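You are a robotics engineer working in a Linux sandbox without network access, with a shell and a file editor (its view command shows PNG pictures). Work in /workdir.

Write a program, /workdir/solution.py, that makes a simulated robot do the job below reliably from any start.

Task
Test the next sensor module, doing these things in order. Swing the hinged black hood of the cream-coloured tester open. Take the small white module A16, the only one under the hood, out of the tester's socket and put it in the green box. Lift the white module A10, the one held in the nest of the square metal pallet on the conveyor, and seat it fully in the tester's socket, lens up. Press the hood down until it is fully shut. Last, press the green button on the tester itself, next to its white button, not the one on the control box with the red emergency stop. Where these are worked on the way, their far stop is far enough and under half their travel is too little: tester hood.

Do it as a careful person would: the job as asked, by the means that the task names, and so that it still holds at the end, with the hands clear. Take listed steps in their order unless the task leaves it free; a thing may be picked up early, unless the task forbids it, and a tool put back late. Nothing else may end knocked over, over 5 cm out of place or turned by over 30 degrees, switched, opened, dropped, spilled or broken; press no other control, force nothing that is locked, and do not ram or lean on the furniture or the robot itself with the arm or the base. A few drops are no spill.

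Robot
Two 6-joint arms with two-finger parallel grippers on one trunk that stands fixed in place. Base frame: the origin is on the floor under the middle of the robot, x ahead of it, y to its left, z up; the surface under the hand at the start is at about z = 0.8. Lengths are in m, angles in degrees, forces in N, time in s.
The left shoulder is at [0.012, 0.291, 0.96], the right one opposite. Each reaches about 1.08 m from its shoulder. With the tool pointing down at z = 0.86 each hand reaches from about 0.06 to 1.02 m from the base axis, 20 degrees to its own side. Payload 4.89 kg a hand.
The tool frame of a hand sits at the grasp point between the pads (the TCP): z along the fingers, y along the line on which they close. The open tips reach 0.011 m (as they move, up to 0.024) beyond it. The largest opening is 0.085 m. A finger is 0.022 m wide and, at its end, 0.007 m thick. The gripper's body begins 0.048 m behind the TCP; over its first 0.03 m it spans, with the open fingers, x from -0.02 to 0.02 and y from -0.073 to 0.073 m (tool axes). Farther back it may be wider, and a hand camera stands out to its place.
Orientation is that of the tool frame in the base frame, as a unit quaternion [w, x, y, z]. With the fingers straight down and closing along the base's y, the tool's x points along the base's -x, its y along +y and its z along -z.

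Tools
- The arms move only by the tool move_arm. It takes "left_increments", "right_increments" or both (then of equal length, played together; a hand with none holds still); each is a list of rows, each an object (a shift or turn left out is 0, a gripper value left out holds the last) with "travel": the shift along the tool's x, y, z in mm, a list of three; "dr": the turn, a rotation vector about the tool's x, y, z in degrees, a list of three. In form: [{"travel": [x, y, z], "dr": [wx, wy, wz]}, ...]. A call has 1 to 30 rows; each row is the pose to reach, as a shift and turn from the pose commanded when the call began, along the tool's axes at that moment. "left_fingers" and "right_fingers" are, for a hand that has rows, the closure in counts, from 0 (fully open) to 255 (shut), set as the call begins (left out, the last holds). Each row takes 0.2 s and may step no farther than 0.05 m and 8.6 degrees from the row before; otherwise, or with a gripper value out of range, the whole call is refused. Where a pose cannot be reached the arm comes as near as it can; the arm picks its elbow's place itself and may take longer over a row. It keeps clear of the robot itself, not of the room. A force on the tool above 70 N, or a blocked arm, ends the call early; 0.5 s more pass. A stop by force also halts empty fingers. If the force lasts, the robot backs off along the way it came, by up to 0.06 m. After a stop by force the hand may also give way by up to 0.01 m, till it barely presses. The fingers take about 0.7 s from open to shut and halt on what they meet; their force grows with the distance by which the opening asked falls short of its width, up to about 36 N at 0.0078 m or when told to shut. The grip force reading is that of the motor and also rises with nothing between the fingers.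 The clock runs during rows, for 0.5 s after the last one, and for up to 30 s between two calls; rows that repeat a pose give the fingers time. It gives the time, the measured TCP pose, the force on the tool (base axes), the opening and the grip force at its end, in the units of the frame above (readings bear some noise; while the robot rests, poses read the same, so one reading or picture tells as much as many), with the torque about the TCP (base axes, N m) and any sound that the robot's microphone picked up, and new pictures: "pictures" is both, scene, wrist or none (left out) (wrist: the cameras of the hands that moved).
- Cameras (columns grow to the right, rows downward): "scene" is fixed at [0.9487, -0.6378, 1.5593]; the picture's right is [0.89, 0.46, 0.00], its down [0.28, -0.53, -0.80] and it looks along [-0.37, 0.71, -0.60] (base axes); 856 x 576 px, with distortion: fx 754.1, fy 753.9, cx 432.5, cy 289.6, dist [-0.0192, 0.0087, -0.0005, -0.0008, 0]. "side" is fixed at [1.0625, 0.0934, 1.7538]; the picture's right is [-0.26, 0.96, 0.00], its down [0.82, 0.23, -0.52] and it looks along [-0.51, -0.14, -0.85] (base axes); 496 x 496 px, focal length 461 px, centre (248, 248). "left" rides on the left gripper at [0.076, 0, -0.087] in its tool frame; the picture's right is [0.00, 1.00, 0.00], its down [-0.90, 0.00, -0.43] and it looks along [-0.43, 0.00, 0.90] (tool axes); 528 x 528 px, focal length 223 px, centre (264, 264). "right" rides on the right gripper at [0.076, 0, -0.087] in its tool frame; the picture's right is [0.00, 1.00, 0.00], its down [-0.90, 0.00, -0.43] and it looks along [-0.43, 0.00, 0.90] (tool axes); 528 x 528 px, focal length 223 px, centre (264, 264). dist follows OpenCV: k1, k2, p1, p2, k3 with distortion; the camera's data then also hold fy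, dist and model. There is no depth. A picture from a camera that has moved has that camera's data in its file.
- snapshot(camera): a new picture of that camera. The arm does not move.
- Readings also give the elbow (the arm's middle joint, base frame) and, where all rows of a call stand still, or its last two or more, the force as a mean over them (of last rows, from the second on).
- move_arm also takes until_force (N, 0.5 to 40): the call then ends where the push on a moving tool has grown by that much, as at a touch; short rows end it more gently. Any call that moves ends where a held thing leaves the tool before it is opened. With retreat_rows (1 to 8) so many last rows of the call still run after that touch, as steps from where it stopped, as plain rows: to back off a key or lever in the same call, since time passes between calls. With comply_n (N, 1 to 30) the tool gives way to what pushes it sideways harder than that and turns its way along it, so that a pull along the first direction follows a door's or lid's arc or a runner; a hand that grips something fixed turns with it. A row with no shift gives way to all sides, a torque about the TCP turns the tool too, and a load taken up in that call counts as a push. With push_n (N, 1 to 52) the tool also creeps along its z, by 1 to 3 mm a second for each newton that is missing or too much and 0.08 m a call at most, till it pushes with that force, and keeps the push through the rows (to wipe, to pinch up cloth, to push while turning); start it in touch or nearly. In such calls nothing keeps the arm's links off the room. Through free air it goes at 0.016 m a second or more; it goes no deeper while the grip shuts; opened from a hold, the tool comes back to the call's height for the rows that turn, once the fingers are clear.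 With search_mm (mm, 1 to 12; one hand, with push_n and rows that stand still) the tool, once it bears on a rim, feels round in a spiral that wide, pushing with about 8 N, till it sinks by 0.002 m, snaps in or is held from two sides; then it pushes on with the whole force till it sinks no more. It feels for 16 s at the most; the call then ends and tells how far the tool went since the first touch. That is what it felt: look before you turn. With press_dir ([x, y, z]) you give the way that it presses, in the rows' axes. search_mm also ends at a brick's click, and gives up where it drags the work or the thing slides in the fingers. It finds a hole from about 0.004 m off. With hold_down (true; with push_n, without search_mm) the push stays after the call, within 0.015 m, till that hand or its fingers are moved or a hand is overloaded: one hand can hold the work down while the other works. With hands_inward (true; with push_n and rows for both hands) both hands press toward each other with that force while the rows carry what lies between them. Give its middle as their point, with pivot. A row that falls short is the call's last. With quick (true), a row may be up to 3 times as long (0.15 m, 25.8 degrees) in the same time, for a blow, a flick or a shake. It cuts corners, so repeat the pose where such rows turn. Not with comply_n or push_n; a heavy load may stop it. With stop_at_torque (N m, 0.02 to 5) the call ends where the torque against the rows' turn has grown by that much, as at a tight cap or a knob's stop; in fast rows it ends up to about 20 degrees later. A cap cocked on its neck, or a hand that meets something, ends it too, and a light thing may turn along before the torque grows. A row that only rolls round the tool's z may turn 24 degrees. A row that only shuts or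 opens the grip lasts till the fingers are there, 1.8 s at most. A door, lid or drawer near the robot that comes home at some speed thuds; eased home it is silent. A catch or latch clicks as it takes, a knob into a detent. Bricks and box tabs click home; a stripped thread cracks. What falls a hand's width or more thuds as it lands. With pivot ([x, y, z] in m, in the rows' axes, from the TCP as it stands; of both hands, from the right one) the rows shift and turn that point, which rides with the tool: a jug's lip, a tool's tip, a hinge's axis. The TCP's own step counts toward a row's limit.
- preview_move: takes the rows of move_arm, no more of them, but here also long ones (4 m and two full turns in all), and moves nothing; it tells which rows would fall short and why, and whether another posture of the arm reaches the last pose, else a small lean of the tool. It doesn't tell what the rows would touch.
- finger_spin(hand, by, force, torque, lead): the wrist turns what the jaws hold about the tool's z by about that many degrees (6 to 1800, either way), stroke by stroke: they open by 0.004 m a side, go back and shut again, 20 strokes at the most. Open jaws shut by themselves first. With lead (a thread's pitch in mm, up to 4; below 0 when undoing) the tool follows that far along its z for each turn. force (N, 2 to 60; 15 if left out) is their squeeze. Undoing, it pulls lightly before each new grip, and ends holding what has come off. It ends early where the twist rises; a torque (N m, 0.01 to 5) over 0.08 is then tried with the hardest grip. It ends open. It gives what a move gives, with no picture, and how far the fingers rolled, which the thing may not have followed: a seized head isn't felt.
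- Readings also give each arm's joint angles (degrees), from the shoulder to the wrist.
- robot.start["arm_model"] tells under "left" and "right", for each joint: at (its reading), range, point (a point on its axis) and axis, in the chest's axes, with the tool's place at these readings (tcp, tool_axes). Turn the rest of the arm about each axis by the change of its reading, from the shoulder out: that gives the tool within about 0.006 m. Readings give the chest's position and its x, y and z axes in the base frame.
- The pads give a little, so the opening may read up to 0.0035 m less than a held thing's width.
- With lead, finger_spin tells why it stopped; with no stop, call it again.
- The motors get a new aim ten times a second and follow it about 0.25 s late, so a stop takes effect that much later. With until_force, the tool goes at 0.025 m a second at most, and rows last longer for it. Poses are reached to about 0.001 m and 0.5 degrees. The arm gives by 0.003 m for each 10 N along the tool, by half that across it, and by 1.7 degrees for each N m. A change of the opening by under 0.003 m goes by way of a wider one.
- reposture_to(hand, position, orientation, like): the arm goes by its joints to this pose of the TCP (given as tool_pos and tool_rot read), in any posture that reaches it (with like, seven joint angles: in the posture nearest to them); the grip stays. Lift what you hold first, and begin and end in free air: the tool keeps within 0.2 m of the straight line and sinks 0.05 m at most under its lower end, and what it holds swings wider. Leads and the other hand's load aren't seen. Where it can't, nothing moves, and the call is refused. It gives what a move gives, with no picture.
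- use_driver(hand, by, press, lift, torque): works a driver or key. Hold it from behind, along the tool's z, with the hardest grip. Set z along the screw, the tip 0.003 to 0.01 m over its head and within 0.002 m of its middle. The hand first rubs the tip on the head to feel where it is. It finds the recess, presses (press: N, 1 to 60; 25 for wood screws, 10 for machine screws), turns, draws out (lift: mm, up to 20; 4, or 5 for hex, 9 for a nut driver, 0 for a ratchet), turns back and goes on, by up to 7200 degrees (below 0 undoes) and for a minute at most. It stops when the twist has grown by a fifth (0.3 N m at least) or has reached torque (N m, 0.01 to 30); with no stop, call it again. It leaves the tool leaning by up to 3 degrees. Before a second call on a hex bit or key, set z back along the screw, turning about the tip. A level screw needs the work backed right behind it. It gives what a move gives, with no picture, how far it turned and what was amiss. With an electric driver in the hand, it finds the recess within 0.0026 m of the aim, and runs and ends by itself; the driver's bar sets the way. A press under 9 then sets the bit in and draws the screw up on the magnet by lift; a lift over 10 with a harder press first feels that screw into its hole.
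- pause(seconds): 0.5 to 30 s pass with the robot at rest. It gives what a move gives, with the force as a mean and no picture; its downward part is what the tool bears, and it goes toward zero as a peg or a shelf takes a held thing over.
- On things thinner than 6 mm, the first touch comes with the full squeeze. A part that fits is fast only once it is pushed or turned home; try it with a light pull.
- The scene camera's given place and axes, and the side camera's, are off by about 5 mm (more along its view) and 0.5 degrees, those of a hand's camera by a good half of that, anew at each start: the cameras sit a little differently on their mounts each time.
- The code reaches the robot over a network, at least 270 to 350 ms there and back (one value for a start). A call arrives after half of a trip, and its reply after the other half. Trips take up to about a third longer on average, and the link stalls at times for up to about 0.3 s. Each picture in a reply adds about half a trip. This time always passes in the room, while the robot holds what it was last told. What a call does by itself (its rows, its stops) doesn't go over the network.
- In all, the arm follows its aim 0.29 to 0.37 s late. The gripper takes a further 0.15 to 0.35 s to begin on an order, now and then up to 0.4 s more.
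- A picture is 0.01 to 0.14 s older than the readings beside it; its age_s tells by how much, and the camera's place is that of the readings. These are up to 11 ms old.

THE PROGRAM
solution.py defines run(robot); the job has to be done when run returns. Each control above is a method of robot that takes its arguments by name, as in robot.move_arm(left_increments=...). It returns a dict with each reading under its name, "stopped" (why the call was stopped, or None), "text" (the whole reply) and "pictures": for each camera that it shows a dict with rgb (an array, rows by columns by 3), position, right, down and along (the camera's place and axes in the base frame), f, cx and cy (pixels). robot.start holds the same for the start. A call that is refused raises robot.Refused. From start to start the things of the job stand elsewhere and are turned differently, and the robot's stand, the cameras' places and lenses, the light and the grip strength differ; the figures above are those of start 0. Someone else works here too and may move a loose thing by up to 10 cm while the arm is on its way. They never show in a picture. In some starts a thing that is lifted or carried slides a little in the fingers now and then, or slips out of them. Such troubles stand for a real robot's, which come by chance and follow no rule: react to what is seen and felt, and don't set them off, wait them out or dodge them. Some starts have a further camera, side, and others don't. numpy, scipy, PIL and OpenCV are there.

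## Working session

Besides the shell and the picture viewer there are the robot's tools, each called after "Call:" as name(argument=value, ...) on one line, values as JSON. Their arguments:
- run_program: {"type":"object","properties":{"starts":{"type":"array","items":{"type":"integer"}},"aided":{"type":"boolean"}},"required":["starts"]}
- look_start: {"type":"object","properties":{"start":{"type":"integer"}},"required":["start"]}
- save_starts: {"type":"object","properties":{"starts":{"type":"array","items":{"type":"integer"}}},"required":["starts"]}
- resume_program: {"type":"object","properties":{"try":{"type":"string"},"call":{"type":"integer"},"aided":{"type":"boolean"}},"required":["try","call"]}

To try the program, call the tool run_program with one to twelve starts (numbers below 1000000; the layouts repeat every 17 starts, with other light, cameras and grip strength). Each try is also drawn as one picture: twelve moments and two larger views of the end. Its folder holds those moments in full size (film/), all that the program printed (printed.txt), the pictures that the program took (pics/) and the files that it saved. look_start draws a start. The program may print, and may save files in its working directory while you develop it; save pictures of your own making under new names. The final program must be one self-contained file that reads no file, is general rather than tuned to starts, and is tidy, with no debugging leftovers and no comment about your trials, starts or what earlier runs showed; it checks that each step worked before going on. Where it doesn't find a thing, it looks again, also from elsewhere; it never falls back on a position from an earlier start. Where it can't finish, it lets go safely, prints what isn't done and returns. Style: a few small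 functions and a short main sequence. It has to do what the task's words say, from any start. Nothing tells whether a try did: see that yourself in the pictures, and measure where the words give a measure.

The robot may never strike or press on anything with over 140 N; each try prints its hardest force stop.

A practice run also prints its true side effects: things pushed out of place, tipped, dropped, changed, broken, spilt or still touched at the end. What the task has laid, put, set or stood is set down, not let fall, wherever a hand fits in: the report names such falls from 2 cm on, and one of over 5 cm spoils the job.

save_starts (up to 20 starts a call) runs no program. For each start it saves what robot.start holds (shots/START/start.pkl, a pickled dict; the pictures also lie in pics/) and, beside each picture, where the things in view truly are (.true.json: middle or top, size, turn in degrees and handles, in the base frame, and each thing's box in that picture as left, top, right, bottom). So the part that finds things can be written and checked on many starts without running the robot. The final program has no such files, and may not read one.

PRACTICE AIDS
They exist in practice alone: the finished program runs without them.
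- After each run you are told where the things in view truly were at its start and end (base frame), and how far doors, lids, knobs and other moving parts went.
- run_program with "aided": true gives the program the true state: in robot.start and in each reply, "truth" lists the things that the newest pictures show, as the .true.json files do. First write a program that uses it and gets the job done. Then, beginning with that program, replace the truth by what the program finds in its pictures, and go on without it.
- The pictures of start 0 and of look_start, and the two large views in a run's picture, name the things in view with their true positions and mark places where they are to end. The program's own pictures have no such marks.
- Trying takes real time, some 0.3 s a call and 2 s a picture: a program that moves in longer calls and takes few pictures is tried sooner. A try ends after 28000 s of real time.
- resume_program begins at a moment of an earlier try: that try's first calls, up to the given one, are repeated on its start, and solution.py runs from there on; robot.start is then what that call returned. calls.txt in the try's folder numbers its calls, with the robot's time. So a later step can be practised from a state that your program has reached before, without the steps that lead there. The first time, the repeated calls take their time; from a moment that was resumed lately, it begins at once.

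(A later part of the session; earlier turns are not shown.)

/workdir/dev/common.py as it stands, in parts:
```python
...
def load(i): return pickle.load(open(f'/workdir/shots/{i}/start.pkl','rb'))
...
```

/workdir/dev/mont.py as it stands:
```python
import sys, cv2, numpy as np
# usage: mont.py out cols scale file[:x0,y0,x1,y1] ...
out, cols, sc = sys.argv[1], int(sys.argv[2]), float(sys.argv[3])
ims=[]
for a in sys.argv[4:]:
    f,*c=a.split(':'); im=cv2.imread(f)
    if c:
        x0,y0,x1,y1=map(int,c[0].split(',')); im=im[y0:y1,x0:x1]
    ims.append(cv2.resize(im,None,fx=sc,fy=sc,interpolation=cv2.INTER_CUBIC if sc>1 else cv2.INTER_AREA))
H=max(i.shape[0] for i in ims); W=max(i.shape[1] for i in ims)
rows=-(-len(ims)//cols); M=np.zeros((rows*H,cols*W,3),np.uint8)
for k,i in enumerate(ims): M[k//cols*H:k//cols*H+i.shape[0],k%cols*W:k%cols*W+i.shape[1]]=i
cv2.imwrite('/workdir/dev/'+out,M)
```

```bash
cd /workdir/runs; echo == 3; sed -n '/PALLET/,$p' 007_start3/log.txt | cut -c1-250; echo == 7; sed -n '/FIT.*\[\]/,$p' 007_start7/log.txt | cut -c1-230 | head -120
```

```text
== 3
  FIT ['PALLET'] [0.8416 0.3626 0.949 ] yaw -1.2 score 0.74
t=81.1 l [0.8416 0.3626 1.034 ] err [ 1.1 -1.  -0.5] [ 0.1  0.1 -0. ] F [0.4, -0.1, -0.5] w 0.0464  
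  LOOK 12 [([3.7, 6.2, 70.5], [0.839, 0.368, 0.963], -90.0, 0)] [([0.28, 0.079, 0.817], -143.0)]
  FIT ['NEST'] [0.8402 0.368  0.949 ] yaw 0.2 score 0.61
t=84.2 l [0.8372 0.368  1.004 ] err [ 0.   0.9 -0.8] [ 0.1  0.1 -0.3] F [0.1, 0.2, -0.4] w 0.0464  
t=85.8 l [0.8372 0.368  0.989 ] err [-0.9 -0.4 -0.4] [-0.3  0.   0.2] F [0.4, -0.4, 0.2] w 0.0464  
t=87.4 l [0.8372 0.368  0.989 ] err [-0.1 -0.2  0.8] [ 0.2 -0.3  0.2] F [0.6, 0.0, -0.4] w 0.0464  
t=89.0 l [0.8372 0.368  0.989 ] err [ 0.7  0.9 -0.2] [0.1 0.1 0.2] F [0.1, -0.1, 0.0] w 0.0464  
  LOOK 13 [([-1.1, -1.0, 25.8], [0.839, 0.368, 0.963], -90.0, 0)] [([0.28, 0.079, 0.817], -143.0)]
t=91.8 l [0.8372 0.368  0.976 ] err [-0.8 -0.8  0.9] [-0.5  0.  -0.2] F [0.0, 0.0, 0.2] w 0.0464  
t=94.2 l [0.8364 0.3672 0.9769] err [-0.1  0.   0.2] [ 0.1 -0.  -0.1] F [0.2, -0.1, 0.4] w 0.034  
  LOOK 14 [([-2.7, -0.1, 14.1], [0.839, 0.367, 0.963], -91.0, 0)] [([0.28, 0.079, 0.817], -143.0)]
t=96.5 l [0.8372 0.368  1.019 ] err [-0.9  0.6  1.4] [0.1 0.1 0. ] F [0.1, 0.7, 0.1] w 0.034  
  LOOK 15 [([-1.7, 0.4, 14.4], [0.838, 0.369, 1.006], -90.0, 0)] [([0.28, 0.079, 0.817], -143.0)]
t=99.5 l [0.7523 0.514  1.019 ] err [ 1.3 -2.7 -1.7] [-0.  -0.1  0.1] F [0.1, 0.1, 0.3] w 0.034  
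  LOOK 16 [([-2.4, -0.3, 14.3], [0.756, 0.511, 1.003], -90.0, 0)] [([0.28, 0.079, 0.817], -143.0)]
t=102.5 l [0.6223 0.514  1.004 ] err [-2.4  4.1  0.8] [-0.  -0.1  0.2] F [0.6, -0.7, 0.3] w 0.034  
  LOOK 17 [([-3.1, -0.1, 14.8], [0.623, 0.518, 0.99], -90.0, 0)] [([0.28, 0.079, 0.817], -143.0)]
t=106.4 l [0.3623 0.5141 0.919 ] err [ 2.5 -1.1  1.6] [-0.  -0.1 -0.2] F [0.7, 0.3, 0.1] w 0.034  
  LOOK 18 [([-2.2, 0.0, 14.6], [0.367, 0.513, 0.906], -91.0, 0)] [([0.28, 0.079, 0.817], -143.0)]
t=109.4 l [0.3623 0.0441 0.919 ] err [  0.9 274.8   0.3] [ 0.3 -0.1 -0.3] F [-0.4, 1.3, 0.1] w 0.0 thud stopped in row 9 (left hand): the held thing left the tool
  LOOK 19 [([80.0, -241.0, 99.7], [0.282, 0.079, 0.818], -90.0, 0), ([33.0, 104.3, 108.9], [0.331, 0.424, 0.811], -85.0, 90)] [([0.28, 0.079, 0.817], -143.0)]
t=112.5 l [0.3632 0.3189 0.9193] err [-0.2  1.9  0. ] [0.1 0.1 0. ] F [0.4, 0.0, 0.4] w 0.0852  
  LOOK 20 [([79.5, -243.1, 99.4], [0.282, 0.079, 0.818], -90.0, 0), ([32.6, 102.1, 109.1], [0.331, 0.424, 0.811], -85.0, 90)] [([0.28, 0.079, 0.817], -143.0)]
t=115.2 l [0.363  0.3208 0.9593] err [ 0.8  0.1 -0.2] [0. 0. 0.] F [-0.4, -1.0, 0.5] w 0.0852  
  LOOK 21 [([80.3, -243.5, 139.2], [0.282, 0.079, 0.818], -90.0, 0), ([33.4, 101.7, 148.9], [0.331, 0.424, 0.811], -85.0, 90)] [([0.28, 0.079, 0.817], -143.0)]
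  LOOK 22 scene [([0.282, 0.079, 0.818], -90.0, 0), ([0.331, 0.424, 0.811], -85.0, 90)] [([0.28, 0.079, 0.817], -143.0)]
  SCENE [([0.282, 0.079, 0.818], -90.0, 0), ([0.331, 0.424, 0.811], -85.0, 90)] [([0.28, 0.079, 0.817], -143.0)]
== 7
  FIT [] [ 0.6226 -0.005   0.844 ] yaw 0.5 score 0.87
t=38.1 r [ 0.6226 -0.005   0.899 ] err [0.6 0.3 0.3] [-0.2 -0.  -0.4] F [-0.3, 0.4, 0.9] w 0.0463  
t=39.6 r [ 0.6226 -0.005   0.884 ] err [-0.2 -0.2  1.7] [ 0.2 -0.3  0.2] F [-0.4, 0.1, -0.2] w 0.0463  
t=41.1 r [ 0.6226 -0.005   0.884 ] err [ 0.  -0.4 -0.3] [-0.2 -0.   0.2] F [-0.8, 0.4, 0.3] w 0.0463  
  LOOK 2 [([0.6, 0.5, 25.7], [0.622, -0.005, 0.858], -90.0, 0)] [([0.273, 0.058, 0.817], -109.0)]
t=43.8 r [ 0.6226 -0.005   0.871 ] err [-0.5  0.   0.4] [ 0.2 -0.2 -0.3] F [0.0, 0.0, -0.6] w 0.0463  
t=45.9 r [ 0.6221 -0.005   0.8714] err [ 0.3 -0.2  0.1] [ 0.1  0.3 -0.1] F [-0.4, 0.6, -0.6] w 0.0341  
  LOOK 3 [([0.4, 0.1, 13.5], [0.622, -0.005, 0.858], -90.0, 0)] [([0.273, 0.058, 0.817], -109.0)]
t=48.1 r [ 0.6226 -0.005   0.919 ] err [-0.6 -0.5 -0.9] [-0.2 -0.1  0.3] F [-0.5, 0.4, -1.2] w 0.0341  
  LOOK 4 [([1.0, -0.4, 14.1], [0.621, -0.006, 0.904], -89.0, 1)] [([0.273, 0.058, 0.817], -109.0)]
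  LOOK 5 scene [([0.621, -0.006, 0.904], -89.0, 1), ([0.839, 0.368, 0.963], -90.0, 0)] [([0.273, 0.058, 0.817], -109.0)]
  FIT ['BOX'] [0.2619 0.0463 0.8   ] yaw -95.7 score 0.53
t=53.1 r [0.2919 0.0463 0.92  ] err [-0.4  0.8  1. ] [ 0.1  0.1 -0.3] F [-0.3, 0.6, 0.5] w 0.0341  
  LOOK 6 [([0.5, -0.1, 14.0], [0.291, 0.047, 0.907], -90.0, 0)] [([0.273, 0.058, 0.817], -109.0)]
  LOOK 7 [([0.5, -0.1, 14.0], [0.291, 0.047, 0.907], -90.0, 0)] [([0.273, 0.058, 0.817], -109.0)]
  FIT ['BOX'] [0.2736 0.0581 0.8   ] yaw 71.7 score 0.84
t=56.2 r [0.2736 0.0581 0.89  ] err [0.2 1.5 0. ] [0.1 0.1 0.2] F [0.0, -0.5, -1.1] w 0.0341  
  LOOK 8 [([0.8, 0.4, 14.0], [0.273, 0.06, 0.876], -90.0, 0)] [([0.273, 0.058, 0.817], -109.0)]
  LOOK 9 [([0.8, 0.4, 14.0], [0.273, 0.06, 0.876], -90.0, 0)] [([0.273, 0.058, 0.817], -109.0)]
  FIT ['BOX'] [0.2758 0.0574 0.8   ] yaw 71.2 score 0.86
t=59.7 r [0.2758 0.0574 0.845 ] err [ 0.8 -0.3  1.2] [-0.2 -0.3 -0.2] F [0.1, 0.5, 0.6] w 0.0341  
t=61.6 r [0.2758 0.0574 0.82  ] err [ 0.6 -0.5 14.2] [0.1 0.2 0.3] F [-0.5, 0.4, 0.7] w 0.0341  stopped in row 5 (right hand): TOUCH
  LOOK 10 [([1.3, 0.1, 16.2], [0.275, 0.057, 0.818], -90.0, 0)] [([0.273, 0.058, 0.817], -109.0)]
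t=64.2 r [0.2764 0.0569 0.8342] err [0.7 0.5 0. ] [-0.   0.  -0.1] F [-0.4, 0.0, 0.5] w 0.0438  
t=66.1 r [0.2758 0.0574 0.9   ] err [-1.2 -1.5 -0.7] [-0.1 -0.3 -0.3] F [0.4, -0.6, 0.2] w 0.0438  
  LOOK 11 [([-0.9, 1.3, 81.3], [0.276, 0.057, 0.818], -90.0, 0)] [([0.273, 0.058, 0.817], -109.0)]
t=70.9 r [ 0.5025 -0.2851  1.044 ] err [-2.4  0.7 -0.6] [-0.2  0.3  0.3] F [-0.3, 0.8, 0.5] w 0.0438  
  FIT ['PALLET'] [0.8362 0.3732 0.949 ] yaw -0.5 score 0.75
t=77.8 l [0.8362 0.3732 1.034 ] err [-1.4  1.3 -0.9] [-0.1  0.2  0.1] F [0.1, 0.3, -0.1] w 0.0467  
  LOOK 12 [([-4.5, -6.3, 70.1], [0.839, 0.368, 0.963], -90.0, 0)] [([0.273, 0.058, 0.817], -109.0)]
  FIT ['NEST'] [0.8395 0.3683 0.949 ] yaw 0.5 score 0.65
t=80.6 l [0.8365 0.3683 1.004 ] err [ 0.2 -0.9  0.6] [ 0.3 -0.1 -0.4] F [1.1, 0.7, -0.5] w 0.0467  
t=82.2 l [0.8365 0.3683 0.989 ] err [ 0.1 -0.6  1.3] [-0.5 -0.3  0.1] F [0.0, 0.8, 0.3] w 0.0467  
t=83.8 l [0.8365 0.3683 0.989 ] err [ 0.6 -0.1  0.4] [-0.1  0.1  0.1] F [-0.2, -0.2, 0.3] w 0.0467  
t=85.3 l [0.8365 0.3683 0.989 ] err [ 0.7 -0.  -0.7] [ 0.2 -0.1  0.1] F [-1.1, -0.1, -0.4] w 0.0467  
  LOOK 13 [([-1.7, -0.4, 25.3], [0.839, 0.368, 0.963], -90.0, 0)] [([0.273, 0.058, 0.817], -109.0)]
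t=88.0 l [0.8365 0.3683 0.976 ] err [-0.5 -0.3  0.1] [-0.1  0.2  0.1] F [0.2, -0.9, -0.3] w 0.0467  
t=90.1 l [0.836  0.368  0.9761] err [0. 0. 0.] [0. 0. 0.] F [-1.0, -0.2, 0.1] w 0.034  
  LOOK 14 [([-3.1, 0.0, 13.1], [0.839, 0.368, 0.963], -90.0, 0)] [([0.273, 0.058, 0.817], -109.0)]
t=92.3 l [0.8365 0.3683 1.019 ] err [-0.7  1.  -0.9] [ 0.2 -0.1  0. ] F [0.6, 0.2, -0.3] w 0.034  
  LOOK 15 [([-3.2, -0.4, 13.1], [0.839, 0.369, 1.005], -89.0, 0)] [([0.273, 0.058, 0.817], -109.0)]
t=95.4 l [0.7519 0.5151 1.019 ] err [ 2.2 -1.2  0.9] [ 0.2  0.1 -0. ] F [0.0, -1.0, 0.2] w 0.034  
  LOOK 16 [([-2.9, 0.0, 13.9], [0.757, 0.514, 1.006], -90.0, 0)] [([0.273, 0.058, 0.817], -109.0)]
t=98.2 l [0.6219 0.515  1.004 ] err [-0.7  2.3  0.4] [-0.3  0.1 -0. ] F [-0.2, 0.4, 0.4] w 0.034  
  LOOK 17 [([-2.8, -0.2, 13.4], [0.624, 0.517, 0.991], -90.0, 0)] [([0.273, 0.058, 0.817], -109.0)]
t=102.1 l [0.3619 0.5148 0.919 ] err [-0.1 -0.2 -2.2] [ 0.2  0.  -0. ] F [0.0, -0.6, 0.2] w 0.034  
  LOOK 18 [([-3.2, 0.3, 13.8], [0.365, 0.515, 0.903], -90.0, 0)] [([0.273, 0.058, 0.817], -109.0)]
t=107.2 l [0.3622 0.0448 0.919 ] err [ 1.5 -0.9  2. ] [ 0.  -0.2 -0. ] F [-0.6, 0.5, 0.1] w 0.034  
  LOOK 19 [([88.1, 13.1, 102.6], [0.276, 0.057, 0.818], -90.0, 0), ([-3.2, 0.1, 16.0], [0.367, 0.044, 0.905], -90.0, 1)] [([0.273, 0.058, 0.817], -109.0)]
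t=110.0 l [ 0.4923 -0.0051  0.919 ] err [-4.   0.1  0.3] [ 0.  -0.2 -0. ] F [0.6, -0.2, -0.1] w 0.034  
  LOOK 20 [([212.7, 62.0, 100.4], [0.276, 0.057, 0.818], -90.0, 0), ([-3.6, 0.0, 19.3], [0.492, -0.005, 0.9], -90.0, 3)] [([0.273, 0.058, 0.817], -109.0)]
t=112.8 l [ 0.6323 -0.005   0.919 ] err [ 2.2 -0.7  1.3] [-0.2  0.3 -0. ] F [-0.3, 0.5, -0.1] w 0.034  
  LOOK 21 [([357.9, 63.1, 104.2], [0.276, 0.057, 0.818], -90.0, 0), ([-3.6, -0.2, 19.3], [0.638, -0.006, 0.901], -90.0, 4)] [([0.273, 0.058, 0.817], -109.0)]
  LOOK 22 [([357.9, 63.1, 104.2], [0.276, 0.057, 0.818], -90.0, 0), ([-3.6, -0.2, 19.3], [0.638, -0.006, 0.901], -90.0, 3)] [([0.273, 0.058, 0.817], -109.0)]
  FIT ['SOCKET'] [ 0.6222 -0.0045  0.844 ] yaw -0.2 score 0.91
t=116.0 l [ 0.6186 -0.0045  0.882 ] err [ 6.5 -1.5 16.5] [-0.1 -1.5  0.1] F [9.2, 2.9, 35.1] w 0.0001  
t=117.8 l [ 0.6186 -0.0045  0.882 ] err [-1.8 -0.9 17.9] [-0.8 -0.1  0.1] F [0.9, -1.3, 3.6] w 0.0001  stopped in row 3 (left hand): the force on the tool passed its limit at 70 N (the readings are from after the stop)
  LOOK 23 [([340.8, 64.2, 80.3], [0.276, 0.057, 0.818], -90.0, 0), ([-3.1, 3.9, 36.9], [0.62, -0.002, 0.863], -93.0, 33)] [([0.273, 0.058, 0.817], -109.0)]
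t=119.9 l [ 0.6186 -0.0045  0.864 ] err [-1.6 -1.1 36.2] [-0.7 -0.2  0.1] F [0.5, 0.4, 1.8] w 0.0001  stopped in row 4 (left hand): TOUCH
  LOOK 24 [([341.2, 64.3, 80.1], [0.276, 0.057, 0.818], -90.0, 0), ([-2.9, 3.0, 36.2], [0.62, -0.003, 0.864], -93.0, 33)] [([0.273, 0.058, 0.817], -109.0)]
shows 0.39
t=121.8 l [ 0.617  -0.0056  0.9082] err [-0.2 -0.4 -2.2] [-0.   0.1 -0. ] F [-0.4, 0.7, 0.0] w 0.0001  stopped in row 3 (left hand): the held thing left the tool
t=123.4 l [ 0.6166 -0.0045  0.882 ] err [ 1.4 -0.4 15.9] [-0.3 -1.1  0.1] F [-2.1, 2.1, 30.1] w 0.0001  
t=124.9 l [ 0.6166 -0.0045  0.882 ] err [ 3.4  0.3 15.7] [ 0.2 -1.4  0.1] F [-4.1, 9.5, 61.1] w 0.0001  
t=126.0 l [ 0.6166 -0.0045  0.882 ] err [ 4.   1.  16.2] [-0.1 -1.5  0.1] F [-0.3, 0.1, 2.4] w 0.0001  stopped in row 2 (left hand): the force on the tool passed its limit at 91 N (the readings are from after the stop)
  LOOK 25 [([346.4, 61.3, 71.1], [0.276, 0.057, 0.818], -90.0, 0), ([-6.5, 1.6, 36.4], [0.628, -0.002, 0.862], -99.0, 2)] [([0.273, 0.058, 0.817], -109.0)]
t=128.0 l [ 0.6166 -0.0045  0.864 ] err [ 4.7  1.  34. ] [ 0.1 -1.4  0.1] F [0.3, -0.2, 1.1] w 0.0001  stopped in row 3 (left hand): TOUCH
  LOOK 26 [([347.0, 61.0, 71.8], [0.276, 0.057, 0.818], -90.0, 0), ([-5.8, 1.4, 36.2], [0.628, -0.002, 0.862], -99.0, 1)] [([0.273, 0.058, 0.817], -109.0)]
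shows 0.40
t=130.1 l [ 0.6213 -0.0035  0.906 ] err [-0.1 -0.1  0.4] [0. 0. 0.] F [-0.4, -1.5, 0.2] w 0.0001  
t=131.4 l [ 0.6206 -0.0045  0.882 ] err [ 0.8  0.3 16.2] [ 0.  -0.6  0.1] F [-0.8, 0.1, 2.1] w 0.0001  stopped in row 2 (left hand): the force on the tool passed its limit at 70 N (the readings are from after the stop)
  LOOK 27 [([346.1, 61.9, 76.7], [0.276, 0.057, 0.818], -90.0, 0), ([-7.2, 2.2, 36.3], [0.629, -0.002, 0.862], -99.0, 0)] [([0.273, 0.058, 0.817], -109.0)]
t=133.3 l [ 0.6206 -0.0045  0.864 ] err [ 0.6  0.3 34.2] [ 0.  -0.6  0.1] F [0.5, 0.5, 1.4] w 0.0001  stopped in row 3 (left hand): TOUCH
  LOOK 28 [([345.9, 61.9, 76.7], [0.276, 0.057, 0.818], -90.0, 0), ([-7.4, 2.2, 36.3], [0.629, -0.002, 0.862], -99.0, 1)] [([0.273, 0.058, 0.817], -109.0)]
shows 0.39
t=135.4 l [ 0.6212 -0.0042  0.9062] err [-0.1 -1.   0.2] [0. 0. 0.] F [0.1, -1.5, -0.4] w 0.0001  
t=136.6 l [ 0.6146 -0.0045  0.882 ] err [ 3.9  0.4 16.2] [ 0.  -0.7  0.1] F [-0.8, 0.1, 0.8] w 0.0001  stopped in row 2 (left hand): the force on the tool passed its limit at 70 N (the readings are from after the stop)
  LOOK 29 [([343.3, 61.8, 76.1], [0.276, 0.057, 0.818], -90.0, 0), ([-10.1, 2.1, 36.3], [0.629, -0.002, 0.862], -99.0, 0)] [([0.273, 0.058, 0.817], -109.0)]
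t=138.7 l [ 0.6146 -0.0045  0.864 ] err [ 3.9  0.5 34.2] [ 0.  -0.7  0.1] F [0.1, -0.2, 0.9] w 0.0001  stopped in row 3 (left hand): TOUCH
  LOOK 30 [([343.3, 61.7, 76.1], [0.276, 0.057, 0.818], -90.0, 0), ([-10.1, 2.0, 36.3], [0.629, -0.002, 0.862], -99.0, 0)] [([0.273, 0.058, 0.817], -109.0)]
shows 0.39
t=140.7 l [ 0.6185 -0.004   0.9062] err [ 0.  -0.1 -0.1] [0. 0. 0.] F [1.1, -1.0, -0.9] w 0.0001  
t=142.2 l [ 0.6226 -0.0045  0.882 ] err [-2.4  0.2 16.1] [-0.2 -0.5  0.2] F [-9.7, 4.1, 32.3] w 0.0001  
t=143.8 l [ 0.6226 -0.0045  0.882 ] err [ 1.9 -0.9 16.2] [ 0.1 -0.8  0.1] F [-16.6, 8.6, 64.7] w 0.0001  
t=144.9 l [ 0.6226 -0.0045  0.882 ] err [ 3.1 -1.2 16.7] [ 0.  -0.8  0.1] F [-1.1, 0.9, 5.1] w 0.0001  stopped in row 2 (left hand): the force on the tool passed its limit at 87 N (the readings are from after the stop)
  LOOK 31 [([350.7, 63.4, 75.8], [0.276, 0.057, 0.818], -90.0, 0), ([-8.8, 2.7, 36.8], [0.635, -0.003, 0.862], -99.0, 5)] [([0.273, 0.058, 0.817], -109.0)]
t=146.9 l [ 0.6226 -0.0045  0.864 ] err [ 4.6 -1.8 34.5] [ 0.1 -0.8  0.1] F [0.1, 1.2, 1.0] w 0.0001  stopped in row 3 (left hand): TOUCH
  LOOK 32 [([352.2, 63.8, 75.7], [0.276, 0.057, 0.818], -90.0, 0), ([-4.3, 2.2, 36.6], [0.632, -0.004, 0.862], -99.0, 5)] [([0.273, 0.058, 0.817], -109.0)]
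shows 0.95
t=149.7 l [ 0.6272 -0.0063  0.8985] err [-0.1  0.   0.1] [0. 0. 0.] F [0.2, 0.0, 0.0] w 0.0442  
t=151.3 l [ 0.6222 -0.0045  0.914 ] err [-1.1  0.2  0.7] [-0.1  0.1  0.1] F [-0.4, 0.0, 0.1] w 0.0442  
  LOOK 33 [([344.8, 62.2, 97.3], [0.276, 0.057, 0.818], -90.0, 0), ([-8.0, -1.6, 53.7], [0.629, -0.006, 0.861], -96.0, 16)] [([0.273, 0.058, 0.817], -109.0)]
shows 0.40
t=157.7 l [0.342  0.3948 1.084 ] err [0.4 0.4 1.9] [-0.1  0.1  0.1] F [0.7, 0.2, -0.6] w 0.0442  
t=161.2 r [ 0.6223 -0.005   0.994 ] err [-2.1  1.6  0.2] [-0.1  0.2  0.3] F [0.1, 0.9, 0.2] w 0.0192  
t=165.2 r [ 0.6979 -0.005   0.9854] err [ 1.9 -3.4  0.8] [ 0.4 -0.3 -0.3] F [0.4, -0.1, -0.7] w 0.0192  
t=168.2 r [ 0.7078 -0.0049  0.9487] err [-0.5  0.8 -1.2] [-0.2  0.   0.1] F [-0.5, -0.5, 0.2] w 0.0192  
t=170.3 r [ 0.7073 -0.0041  0.9475] err [ 0.3 -0.1  0.4] [ 0.1 -0.1 -0.3] F [1.8, 0.4, 2.0] w 0.0081  
t=176.7 r [ 0.5584 -0.005   0.8867] err [0.7 0.6 1.6] [-0.4 -0.3  0.4] F [1.0, 3.3, -0.5] w 0.0081 click 
t=178.8 r [ 0.5591 -0.0044  0.8883] err [ 0.  -0.1 -0.3] [ 0.1  0.4 -0.2] F [0.1, 0.0, 1.0] w 0.0182  
t=180.5 r [ 0.5481 -0.0043  0.9296] err [ 1.2  0.9 -1.5] [0. 0. 0.] F [-0.4, -0.1, -0.3] w 0.0182  
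t=184.9 r [ 0.6003 -0.005   0.916 ] err [-2.5 -1.8 -0.7] [ 0.2 -0.3 -0. ] F [0.0, 0.2, -1.1] w 0.0001  
t=188.1 r [ 0.6003 -0.005   0.899 ] err [0.3 0.6 7.5] [-0.2 -0.  -0. ] F [-3.9, -4.4, 10.2] w 0.0001  
t=190.0 r [ 0.5623 -0.005   0.944 ] err [ 0.7 -1.  -3.9] [ 0.2  0.3 -0. ] F [-0.3, 0.8, -1.3] w 0.0001  
  LOOK 34 [([286.3, 62.5, 124.1], [0.276, 0.057, 0.818], -90.0, 0), ([-66.5, -0.3, 78.7], [0.629, -0.006, 0.861], -96.0, 16)] [([0.273, 0.058, 0.817], -109.0)]
shows 0.57
t=192.5 r [ 0.4923 -0.0551  0.924 ] err [-0.4  1.3 -1.4] [-0.1 -0.1 -0. ] F [-0.1, -0.4, -0.1] w 0.0001  
t=194.2 r [ 0.4923 -0.0551  0.882 ] err [-0.1 -0.8  0.2] [-0.1 -0.1 -0. ] F [0.2, -0.5, -0.4] w 0.0001  
t=195.7 r [ 0.4923 -0.0551  0.882 ] err [ 0.1 -0.3  0.1] [-0.1 -0.1 -0. ] F [0.6, 0.2, 0.9] w 0.0001  
t=198.9 r [ 0.4923 -0.0551  0.862 ] err [ 0.6 -0.1  6.6] [ 0.1  0.3 -0. ] F [-0.7, 0.4, 1.7] w 0.0001 click stopped in row 12 (right hand): TOUCH
t=201.7 r [ 0.5623 -0.005   0.974 ] err [-1.7 -1.  -3.7] [-0.1 -0.2 -0. ] F [-0.7, -0.2, -0.1] w 0.0001  
  LOOK 35 [([285.2, 63.3, 151.0], [0.276, 0.057, 0.818], -90.0, 0), ([-68.0, 0.2, 109.6], [0.629, -0.006, 0.861], -96.0, 16)] [([0.273, 0.058, 0.817], -109.0)]
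shows 0.57
```

```bash
cd /workdir/runs; grep "^t=" 006_start0/printed.txt | cut -c1-100 | head -24; echo; grep "^t=" 007_start0/log.txt | cut -c1-100 | head -48
```

```text
t=4.8 l [0.3961 0.4045 1.084 ] err [-0.9  0.5  0.1] [0. 0. 0.] F [0.2, 0.0, -0.4] w 0.0852  
t=8.2 r [ 0.6261 -0.1155  0.984 ] err [ 1.2 -2.  -0.7] [0. 0. 0.] F [-0.3, -0.1, -0.1] w 0.0854  
t=14.7 r [ 0.5993 -0.1052  0.9251] err [0.4 0.3 0.1] [-0.1  0.  -0.1] F [0.0, 0.2, -0.4] w 0.0196  
t=17.7 r [ 0.6092 -0.1053  0.8884] err [ 0.3 -0.  -0.7] [-0.1  0.  -0.1] F [-0.4, -0.3, -0.5] w 0.01
t=19.9 r [ 0.6092 -0.1053  0.8884] err [ 0.   0.1 -0.6] [-0.2  0.   0.3] F [-1.2, -0.6, 0.6] w 0.008
t=25.5 r [ 0.7565 -0.1058  0.9496] err [0.2 0.7 0.1] [-0.   0.3 -0.2] F [-0.7, 2.5, 0.6] w 0.008  
t=27.7 r [ 0.7565 -0.1058  0.9496] err [ 0.3  0.3 -0. ] [ 0.1  0.2 -0.2] F [-0.1, 0.1, -0.8] w 0.018
t=32.7 r [ 0.6725 -0.1055  0.914 ] err [-0.   0.  -1.1] [0.  0.  0.2] F [-0.2, 0.2, -0.2] w 0.0183  
t=35.0 r [ 0.6725 -0.1055  0.914 ] err [-0.   0.  -1.1] [0.  0.  0.2] F [0.0, -0.3, -0.3] w 0.0462  
t=38.3 r [ 0.6728 -0.1052  0.889 ] err [-1.  -0.7 -0.6] [0.  0.  0.1] F [0.4, -0.6, 0.2] w 0.0462  
t=40.7 r [ 0.6728 -0.1052  0.8722] err [-0.   0.6 -0.4] [0.  0.  0.1] F [-0.3, -0.3, 0.3] w 0.0462  
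t=43.2 r [ 0.6728 -0.1052  0.8722] err [-0.   0.7 -0.3] [0.  0.  0.1] F [0.2, 0.1, -0.7] w 0.034  
t=46.4 r [ 0.6728 -0.1052  0.944 ] err [-0.6  0.5  0.8] [0.  0.  0.1] F [-0.6, -0.5, 0.0] w 0.034  
t=50.9 r [ 0.4391 -0.0509  0.94  ] err [ 0.8 -0.1 -0.1] [ 0.1 -0.   0.1] F [0.7, -0.2, -0.7] w 0.034
t=54.6 r [ 0.3906 -0.0149  0.85  ] err [ 1.   0.5 -0.2] [ 0.2  0.1 -0.1] F [0.9, -0.1, -0.1] w 0.034
t=57.5 r [ 0.3906 -0.0149  0.82  ] err [ 0.6  0.7 11.9] [ 0.1  0.1 -0.1] F [0.1, -0.5, 0.5] w 0.034 
t=59.7 r [ 0.3912 -0.0142  0.8319] err [0. 0. 0.] [0.  0.1 0. ] F [-0.1, 0.3, 0.2] w 0.0439  
t=61.9 r [ 0.3906 -0.0149  0.93  ] err [0.4 1.6 0.3] [-0.1 -0.2 -0.2] F [0.1, 0.3, -0.5] w 0.0439  
t=67.3 r [ 0.5515 -0.3851  1.044 ] err [-1.8  1.2  0.8] [ 0.1 -0.2 -0.1] F [0.1, 0.3, 0.3] w 0.0439 
t=74.2 l [0.8926 0.2561 1.034 ] err [-0.1  0.7 -0.3] [-0.2 -0.   0. ] F [-0.2, 0.0, -0.4] w 0.0468  
t=77.5 l [0.8901 0.2681 0.999 ] err [-1.3  1.6  0.5] [-0.2 -0.1  0. ] F [0.0, 0.3, -0.3] w 0.0468  
t=80.5 l [0.8901 0.2681 0.976 ] err [0.2 0.3 4.3] [-0.3 -0.1  0.1] F [-0.1, 0.8, 0.7] w 0.0468  stop
t=83.7 l [0.8903 0.2684 0.9803] err [-0.2 -2.9  4.5] [-0.2 -0.1 -0.1] F [-0.2, -7.9, 8.8] w 0.0186  

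t=4.8 l [0.3961 0.4045 1.084 ] err [-0.5  0.5 -0.1] [0. 0. 0.] F [0.2, 0.0, -0.4] w 0.0852  
t=8.2 r [ 0.6261 -0.1155  0.984 ] err [ 1.1 -2.1 -0.9] [0. 0. 0.] F [-0.3, -0.1, -0.1] w 0.0854  
t=14.7 r [ 0.5992 -0.1053  0.9251] err [-0.7  2.3  1.3] [-0.   0.1 -0.1] F [0.0, 0.2, -0.4] w 0.0196
t=17.7 r [ 0.609  -0.1053  0.8884] err [-0.2 -0.2 -1.1] [-0.   0.1 -0.1] F [-0.4, -0.3, -0.5] w 0.01
t=19.9 r [ 0.6088 -0.1055  0.8873] err [0.4 0.  0.3] [-0.2 -0.1  0.7] F [-0.1, 0.3, -0.2] w 0.0083  
t=26.3 r [ 0.7564 -0.1061  0.9496] err [-0.6  0.4  0.7] [ 0.5  0.3 -0.2] F [-1.8, 5.6, -0.5] w 0.008
t=28.9 r [ 0.7558 -0.1057  0.9503] err [ 0.2  0.1 -0.1] [0.  0.2 0. ] F [-0.3, 0.3, -0.1] w 0.018  
t=30.7 r [ 0.7452 -0.1058  0.9918] err [-1.9 -3.   0.6] [-0.2 -0.7 -0.5] F [0.2, -0.2, 0.9] w 0.018 
t=35.4 r [ 0.6724 -0.1057  0.914 ] err [0.9 2.6 0.6] [-0.2  0.  -0. ] F [-1.0, 0.3, 0.7] w 0.046  
t=38.6 r [ 0.6727 -0.1053  0.899 ] err [-0.2 -1.  -0.3] [0.2 0.2 0.1] F [-0.2, 0.5, -0.3] w 0.046  
t=40.2 r [ 0.6727 -0.1053  0.884 ] err [-0.2 -0.6 -0.4] [-0.2  0.   0.1] F [0.6, 0.0, 0.4] w 0.046  
t=41.9 r [ 0.6727 -0.1053  0.884 ] err [-0.8  0.2 -0.2] [-0.2  0.   0.1] F [0.1, -0.5, 0.2] w 0.046 
t=43.5 r [ 0.6727 -0.1053  0.884 ] err [0.9 0.1 0.7] [ 0.5 -0.3  0.1] F [0.3, -0.4, 0.6] w 0.046  
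t=46.4 r [ 0.6727 -0.1053  0.871 ] err [-0.1 -0.5 -0.1] [0.2 0.2 0.1] F [0.2, -1.0, -0.5] w 0.046  
t=48.8 r [ 0.6726 -0.1058  0.8709] err [ 0.1 -0.1  0.5] [-0.1 -0.1 -0.1] F [-0.3, 0.3, 1.4] w 0.0339
t=51.3 r [ 0.6727 -0.1053  0.919 ] err [ 0.7 -0.  -1.3] [-0.1  0.3  0.3] F [-0.2, -0.3, 0.1] w 0.033
t=55.8 r [ 0.457  -0.0345  0.92  ] err [ 0.2  1.9 -1.5] [-0.1 -0.1 -0.3] F [0.4, -1.6, 0.0] w 0.0339
t=59.5 r [ 0.3912 -0.015   0.89  ] err [ 0.4 -0.3  0.4] [0.2 0.  0.2] F [0.5, 0.4, 0.0] w 0.0339  
t=63.2 r [ 0.3927 -0.0153  0.845 ] err [-0.6  0.4 -0.7] [-0.3 -0.1 -0.3] F [-0.1, -0.3, -0.4] w 0.03
t=65.3 r [ 0.3927 -0.0153  0.82  ] err [ 0.4 -0.9 11.4] [0.1 0.1 0.2] F [0.5, -0.3, 0.0] w 0.0339  s
t=68.1 r [ 0.3931 -0.0162  0.8314] err [-0.1  0.1  0. ] [0. 0. 0.] F [-0.1, 0.2, 0.1] w 0.044  
t=70.1 r [ 0.3927 -0.0153  0.9   ] err [-0.9  1.1  0.5] [-0.2 -0.3 -0.3] F [0.1, 0.5, 0.1] w 0.044  
t=75.1 r [ 0.551  -0.3851  1.044 ] err [ 2.1 -0.3 -0.7] [0.2 0.2 0.1] F [-0.6, 0.2, -0.2] w 0.044  
t=82.0 l [0.8924 0.256  1.034 ] err [-0.3 -1.3 -1.3] [ 0.  -0.1  0.1] F [0.5, 0.0, -0.3] w 0.0464  
t=85.2 l [0.8871 0.2681 1.004 ] err [-0.1  0.2  1. ] [0.  0.  0.1] F [-0.5, 0.4, 0.6] w 0.0464  
t=86.7 l [0.8871 0.2681 0.989 ] err [0.  0.2 0.3] [0.  0.  0.1] F [-0.8, -0.3, -0.9] w 0.0464  
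t=89.5 l [0.8871 0.2681 0.976 ] err [-0.2  0.3 -0.2] [ 0.   0.1 -0.4] F [-0.4, 0.6, -0.1] w 0.0464  
t=92.0 l [0.8869 0.2684 0.9758] err [0.1 0.  0.2] [-0.  -0.1  0. ] F [0.4, 0.2, 1.1] w 0.0339  
t=94.5 l [0.8871 0.2681 1.019 ] err [ 0.  -1.  -0.5] [-0.   0.   0.1] F [0.3, 0.5, 0.0] w 0.0339  
t=97.7 l [0.8051 0.4136 1.019 ] err [0.8 2.1 1.2] [-0.1 -0.1  0.1] F [1.6, 0.5, 0.1] w 0.0339  
t=100.8 l [0.6751 0.4143 1.004 ] err [-1.3 -0.1  0.8] [ 0.2  0.1 -0. ] F [-0.1, 0.8, 0.0] w 0.0339  
t=104.8 l [0.4151 0.4157 0.919 ] err [ 1.7 -0.7 -0.7] [-0.1  0.  -0. ] F [-0.3, -0.8, -0.6] w 0.0339
t=110.0 l [ 0.4127 -0.0543  0.919 ] err [ 0.7 -1.6  2.3] [-0.1  0.  -0. ] F [-0.5, -0.1, -0.2] w 0.0
t=113.0 l [ 0.5424 -0.105   0.919 ] err [ 0.1  0.5 -1.1] [-0.1  0.  -0. ] F [-0.1, 0.7, 0.1] w 0.033
t=116.1 l [ 0.6824 -0.1057  0.919 ] err [-2.1 -0.8  0.4] [-0.1  0.  -0. ] F [0.4, -0.7, -0.5] w 0.03
t=119.5 l [ 0.6694 -0.1045  0.882 ] err [-0.2  2.3 -1.3] [ 0.3  0.2 -0. ] F [-0.2, -0.7, -1.1] w 0.0
t=121.1 l [ 0.6694 -0.1045  0.882 ] err [ 0.9  0.5 -0.2] [-0.1  0.   0.5] F [-0.1, -0.4, -0.2] w 0.0
t=122.7 l [ 0.6694 -0.1045  0.882 ] err [ 0.7 -0.9  0. ] [-0.1  0.  -0. ] F [-1.3, 0.4, 0.5] w 0.033
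t=126.0 l [ 0.6694 -0.1045  0.864 ] err [-0.2  0.1  6.9] [-0.1  0.  -0. ] F [-1.0, -0.5, 1.1] w 0.03
t=128.9 l [ 0.6692 -0.1044  0.8709] err [ 0.4 -1.   0.3] [ 0.2 -0.3  0. ] F [-0.2, 0.4, 0.3] w 0.044
t=130.7 l [ 0.6725 -0.1045  0.914 ] err [-0.   0.2 -0.4] [-0.1  0.  -0. ] F [-0.1, 0.4, -0.1] w 0.04
t=137.3 l [0.3945 0.2958 1.084 ] err [0.5 1.  0.3] [ 0.1  0.1 -0. ] F [0.4, 0.2, 0.2] w 0.044  
t=140.9 r [ 0.6724 -0.1057  0.994 ] err [0.8 0.6 1.8] [ 0.1 -0.   0.1] F [0.7, -0.1, 0.0] w 0.0189  
t=145.0 r [ 0.7481 -0.1061  0.9854] err [-0.2 -0.8 -1.9] [-0.4 -0.2  0.1] F [0.0, -0.6, 0.5] w 0.018
t=148.0 r [ 0.7579 -0.1061  0.9487] err [ 0.1  0.1 -0.2] [ 0.1 -0.   0.1] F [0.1, -0.9, 0.3] w 0.018
t=150.4 r [ 0.758  -0.106   0.9485] err [0.1 0.  0.3] [ 0.   0.  -0.2] F [0.1, -0.3, 1.2] w 0.0078  
t=156.8 r [ 0.6086 -0.1053  0.8867] err [ 0.1 -0.2  2.3] [-0.7 -0.2  0.4] F [3.1, -3.2, 5.8] w 0.007
t=159.8 r [ 0.6087 -0.1055  0.889 ] err [0. 0. 0.] [-0.   0.   0.3] F [-0.3, 1.0, 0.0] w 0.0179  
```

```bash
cd /workdir/runs; python3 - <<'EOF'
import re,ast
for s in (0,2,3,4,6,7):
    out=[]
    for l in open(f'007_start{s}/log.txt'):
        m=re.match(r'\s+LOOK (\d+) (\[.*?\]) \[(\(|\])',l)
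        if m:
            try: L=ast.literal_eval(m.group(2))
            except Exception: continue
            for loc,c,y,t in L:
                if abs(loc[0])<10 and abs(loc[1])<5 and loc[2]<23: out.append(f"{m.group(1)}:{loc[0]:.0f},{loc[2]:.1f},{t}")
    print(s,' '.join(out))
    print('   ',[l.strip() for l in open(f'007_start{s}/log.txt') if l.startswith('shows')])
import pickle
s=pickle.load(open('/workdir/shots/0/start.pkl','rb'))
for h in ('left','right'): print([(j['at'],j['range']) for j in s['arm_model'][h]['joints']] if 'joints' in s['arm_model'][h] else s['arm_model'][h])
EOF
cd ../dev; d=../runs/007_start3/pics; ls $d | tail -8; python3 mont.py a.png 2 1.0 $(ls $d/*left.png | tail -3) $(ls $d/*scene.png | tail -1)
```

```text
0 3:1,13.4,0 4:0,13.7,0 6:0,13.5,0 7:0,13.5,0 8:1,13.4,0 9:1,13.4,0 10:1,13.4,0 14:-2,13.0,0 15:-2,13.5,0 16:-2,13.2,0 17:-2,13.8,0 18:-2,13.3,0 19:-3,13.3,0 20:-2,12.9,0 21:-2,13.4,0 22:-2,13.4,0 23:-2,13.0,0 24:-3,12.9,0
    ['shows 0.38', 'shows 0.97', 'shows 0.96', 'shows 0.97', 'shows 0.37']
2 3:0,13.5,0 4:-0,13.1,0 6:-0,13.3,1 7:-0,13.3,1 8:-0,13.8,0 9:-0,13.8,0 10:-0,13.2,0 14:-2,13.0,0 15:-3,14.0,0 16:-2,13.5,0 17:-3,13.6,1 18:-2,12.8,0 19:-2,13.5,0 20:-3,13.6,1 21:-2,13.3,1 22:-2,13.3,1 23:-3,13.2,0 24:-2,13.4,0
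    ['shows 0.38', 'shows 0.96', 'shows 0.96', 'shows 0.96', 'shows 0.41']
3 3:0,13.1,0 4:0,13.5,0 6:0,13.7,0 7:0,13.7,0 8:0,13.0,0 9:0,13.0,0 10:-0,13.2,0 14:-3,14.1,0 15:-2,14.4,0 16:-2,14.3,0 17:-3,14.8,0 18:-2,14.6,0
    ['shows 0.45']
4 3:-1,13.3,0 4:-0,13.7,1 6:-0,13.7,0 7:-0,13.7,0 8:-1,14.0,1 9:-1,14.0,1 10:0,13.2,0 14:-3,12.7,0 15:-4,13.2,0 16:-3,13.4,0 17:-3,13.0,0 18:-3,13.0,0 19:-3,13.4,0 20:-3,13.6,1 21:-3,13.5,0 22:-3,13.5,0 23:-3,13.5,1 24:-3,13.2,0
    ['shows 0.30', 'shows 0.96', 'shows 0.96', 'shows 0.95', 'shows 0.32']
6 3:0,13.3,0 4:0,13.1,0 6:0,13.9,0 7:0,13.9,0 8:0,13.9,0 9:0,13.9,0 10:0,13.5,0 14:-3,13.5,0 15:-3,14.2,0 16:-3,13.9,1 17:-2,13.7,1 18:-3,14.1,0 19:-3,13.4,0 20:-3,14.0,0 21:-2,13.5,0 22:-2,13.5,0 23:-3,14.1,0 24:-3,13.5,0
    ['shows 0.36', 'shows 0.93', 'shows 0.92', 'shows 0.97', 'shows 0.37']
7 3:0,13.5,0 4:1,14.1,1 6:0,14.0,0 7:0,14.0,0 8:1,14.0,0 9:1,14.0,0 10:1,16.2,0 14:-3,13.1,0 15:-3,13.1,0 16:-3,13.9,0 17:-3,13.4,0 18:-3,13.8,0 19:-3,16.0,1 20:-4,19.3,3 21:-4,19.3,4 22:-4,19.3,3
    ['shows 0.41', 'shows 0.39', 'shows 0.40', 'shows 0.39', 'shows 0.39', 'shows 0.95', 'shows 0.40', 'shows 0.57', 'shows 0.57']
{'at': [20.35, -2.65, 0.0, 90.74, 88.09, 90.0, 20.33], 'range': [[-170.0, 170.0], [-95.0, 112.0], [0.0, 0.0], [2.0, 164.0], [-66.0, 273.0], [-170.0, 170.0], [-175.0, 175.0]], 'point': [[0.06, 0.42, 0.0], [0.012, 0.2906, 0.0], [0.012, 0.2906, 0.0], [0.0391, 0.4203, 0.4245], [0.4065, 0.2841, 0.4376], [0.3623, 0.165, 0.4376], [0.4561, 0.1302, 0.3376]], 'axis': [[0.0, 0.0, -1.0], [0.3477, 0.9376, 0.0], [0.0, 0.0, 0.0], [0.3477, 0.9376, 0.0], [-0.3477, -0.9376, 0.0], [0.9376, -0.3477, 0.0], [0.0, 0.0001, 1.0]], 'slides': [False, False, False, False, False, False, False], 'tcp': [0.4561, 0.1302, 0.1956], 'tool_axes': [[-1.0, 0.0002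, 0.0], [0.0002, 1.0, -0.0001], [0.0, -0.0001, -1.0]]}
{'at': [-6.35, -3.94, 0.0, 96.02, 92.08, 90.0, -6.33], 'range': [[-170.0, 170.0], [-95.0, 112.0], [0.0, 0.0], [2.0, 164.0], [-66.0, 273.0], [-170.0, 170.0], [-175.0, 175.0]], 'point': [[0.06, -0.42, 0.0], [0.0753, -0.2828, 0.0], [0.0753, -0.2828, 0.0], [0.0317, -0.4098, 0.424], [0.4211, -0.4531, 0.4098], [0.4351, -0.3269, 0.4098], [0.5345, -0.338, 0.3098]], 'axis': [[0.0, 0.0, 1.0], [0.1106, 0.9939, 0.0], [0.0, 0.0, 0.0], [0.1106, 0.9939, 0.0], [-0.1106, -0.9939, 0.0], [-0.9939, 0.1106, 0.0], [0.0, 0.0, -1.0]], 'slides': [False, False, False, False, False, False, False], 'tcp': [0.5345, -0.338, 0.1677], 'tool_axes': [[-1.0, 0.0003, 0.0], [0.0003, 1.0, 0.0], [0.0, 0.0, -1.0]]}
070_left.json
070_left.png
073_left.json
073_left.png
075_left.json
075_left.png
076_scene.json
076_scene.png
```

View /workdir/dev/a.png

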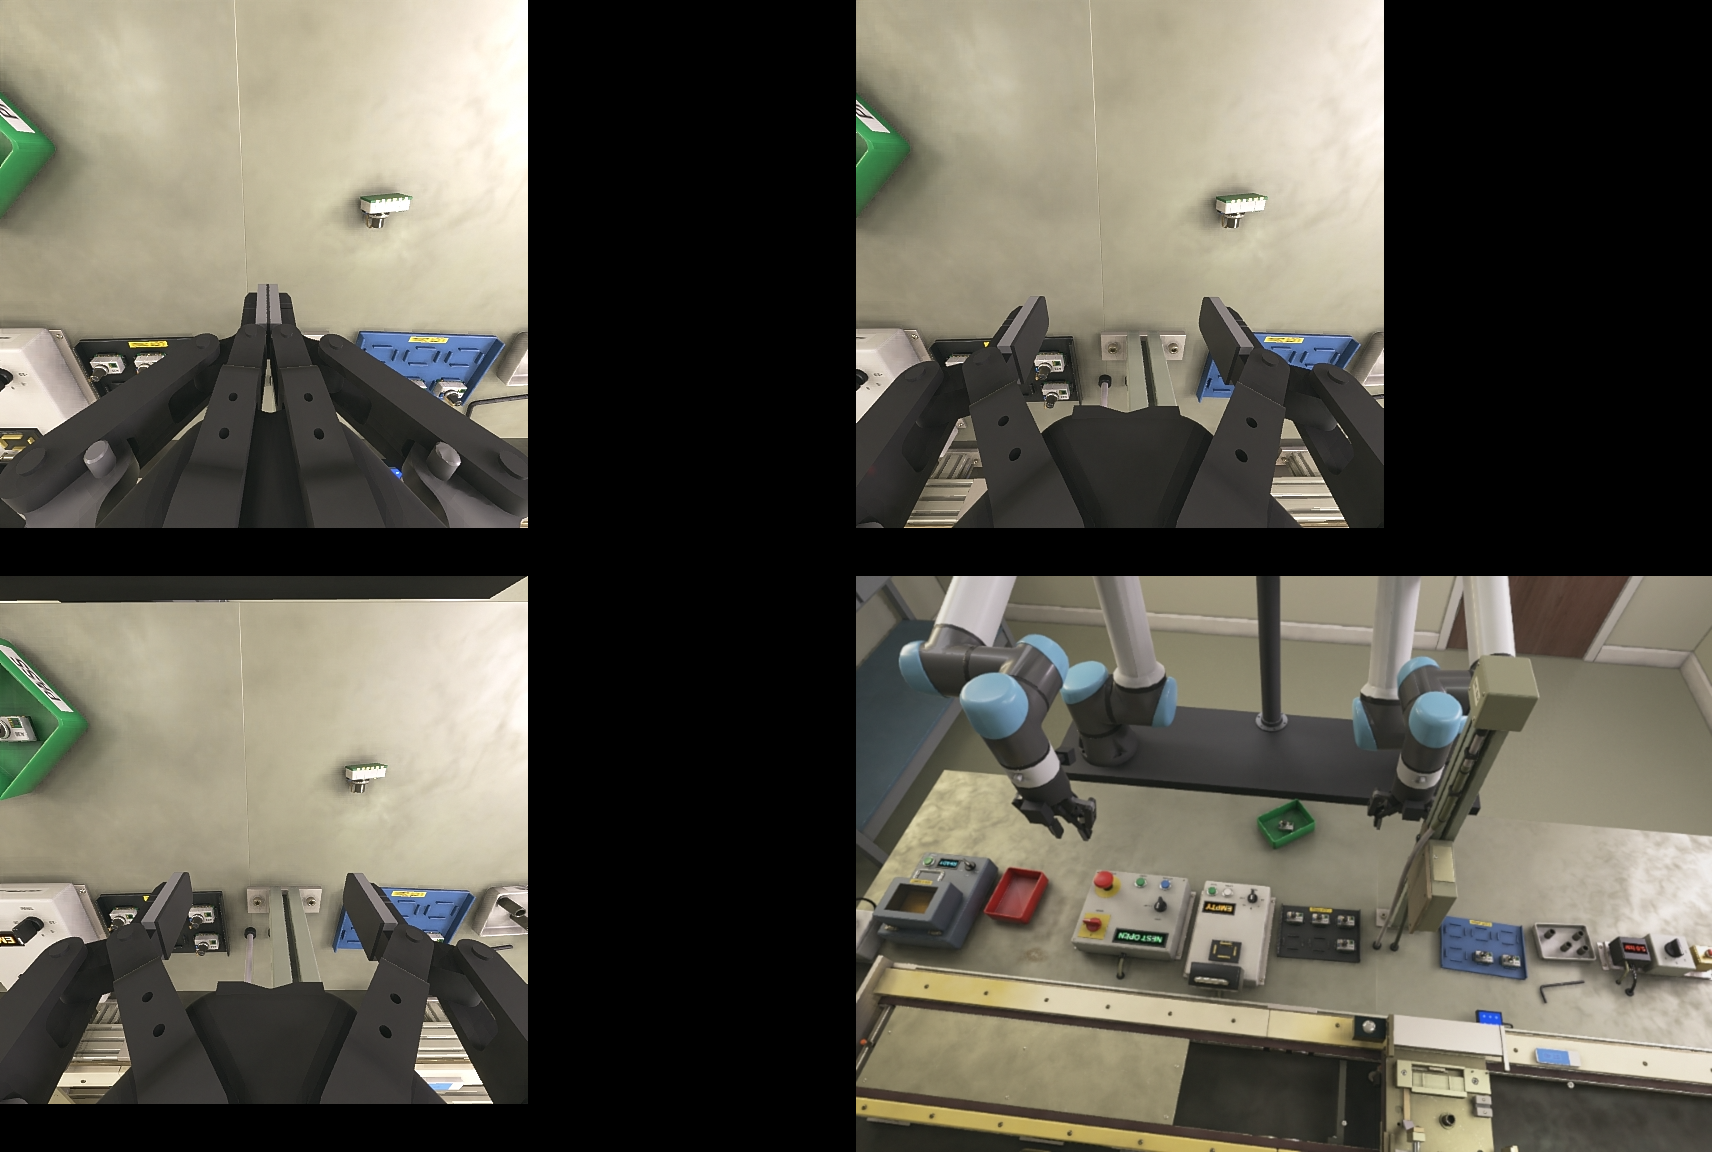

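```bash
cd /workdir/dev; cat armmodel.py
```

```text
import numpy as np
def left_caps(tcp,yaw=0):
    b=np.array([0.06,0.42,0.96]); d=np.array(tcp[:2])-b[:2]; r=np.hypot(*d)
    a=np.arctan2(d[1],d[0])+np.arcsin(0.127/r)
    f=np.array([np.cos(a),np.sin(a),0]); n=np.array([-np.sin(a),np.cos(a),0]); z=np.array([0,0,1.])
    R=np.sqrt(r*r-0.127**2)-0.1; H=tcp[2]+0.242-0.96; D=np.hypot(R,H)
    e=np.arctan2(H,R)+np.arccos(np.clip((0.425**2+D*D-0.392**2)/(2*0.425*D),-1,1))
    E=b+0.425*(np.cos(e)*f+np.sin(e)*z); W=b+R*f+H*z; T=np.array(tcp,float)
    cy=np.array([-np.sin(yaw),np.cos(yaw),0]); cx=np.array([np.cos(yaw),np.sin(yaw),0])
    return dict(upper=(b-0.138*n,E-0.138*n,0.055),elbow=(E-0.16*n,E+0.0*n,0.06),fore=(E,W,0.042),w1=(W+0.025*n,W-0.127*n,0.042),
      w2=(W-0.127*n,W-0.127*n+0.1*f,0.042),w3=(T+0.1*z,T+0.26*z,0.045),grip=(T+0.06*z-0.055*cy,T+0.06*z+0.055*cy,0.025),cam=(T+0.09*z,T+0.09*z-0.076*cx,0.025)),D
BOX=[((-0.16,0.325,0.8),(-0.10,0.375,1.41)),((-0.17,0.315,1.34),(-0.085,0.385,1.415)),((-0.16,0.315,0.98),(0.02,0.385,1.14))]
def clear(tcp,S,yaw=0):
    caps,D=left_caps(tcp,yaw); best=(9,None)
    for k,(A,B,r) in caps.items():
        P=A+(B-A)*np.linspace(0,1,40)[:,None]-[S[0],S[1],0]
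        for lo,hi in BOX:
            d=np.linalg.norm(np.maximum(0,np.maximum(lo-P,P-np.array(hi))),axis=1).min()-r
            if d<best[0]: best=(round(float(d),3),k)
    return best
if __name__=='__main__':
    path=[(0.1,0,0.95),(0,0,0.86),(0,0,1.05),(-0.28,0.05,1.05),(-0.28,0.52,1.05),(0.15,0.52,1.08),(0.217,0.373,1.08),(0.217,0.373,0.96)]
    for S,st in (((0.672,-0.105),(0.4561,0.1302,1.155)),((0.672,-0.005),(0.5167,0.2173,1.17)),((0.622,-0.005),(0.4204,0.2197,1.15)),((0.622,-0.105),(0.44,0.13,1.15))):
        print(S,'start',clear(st,S))
        for a,b in zip(path,path[1:]):
            a=np.array(a)+[*S,0]; b=np.array(b)+[*S,0]
            print('  ',b.round(2),min(clear(a+(b-a)*t,S) for t in np.linspace(0,1,30)),round(left_caps(b)[1],3))
```

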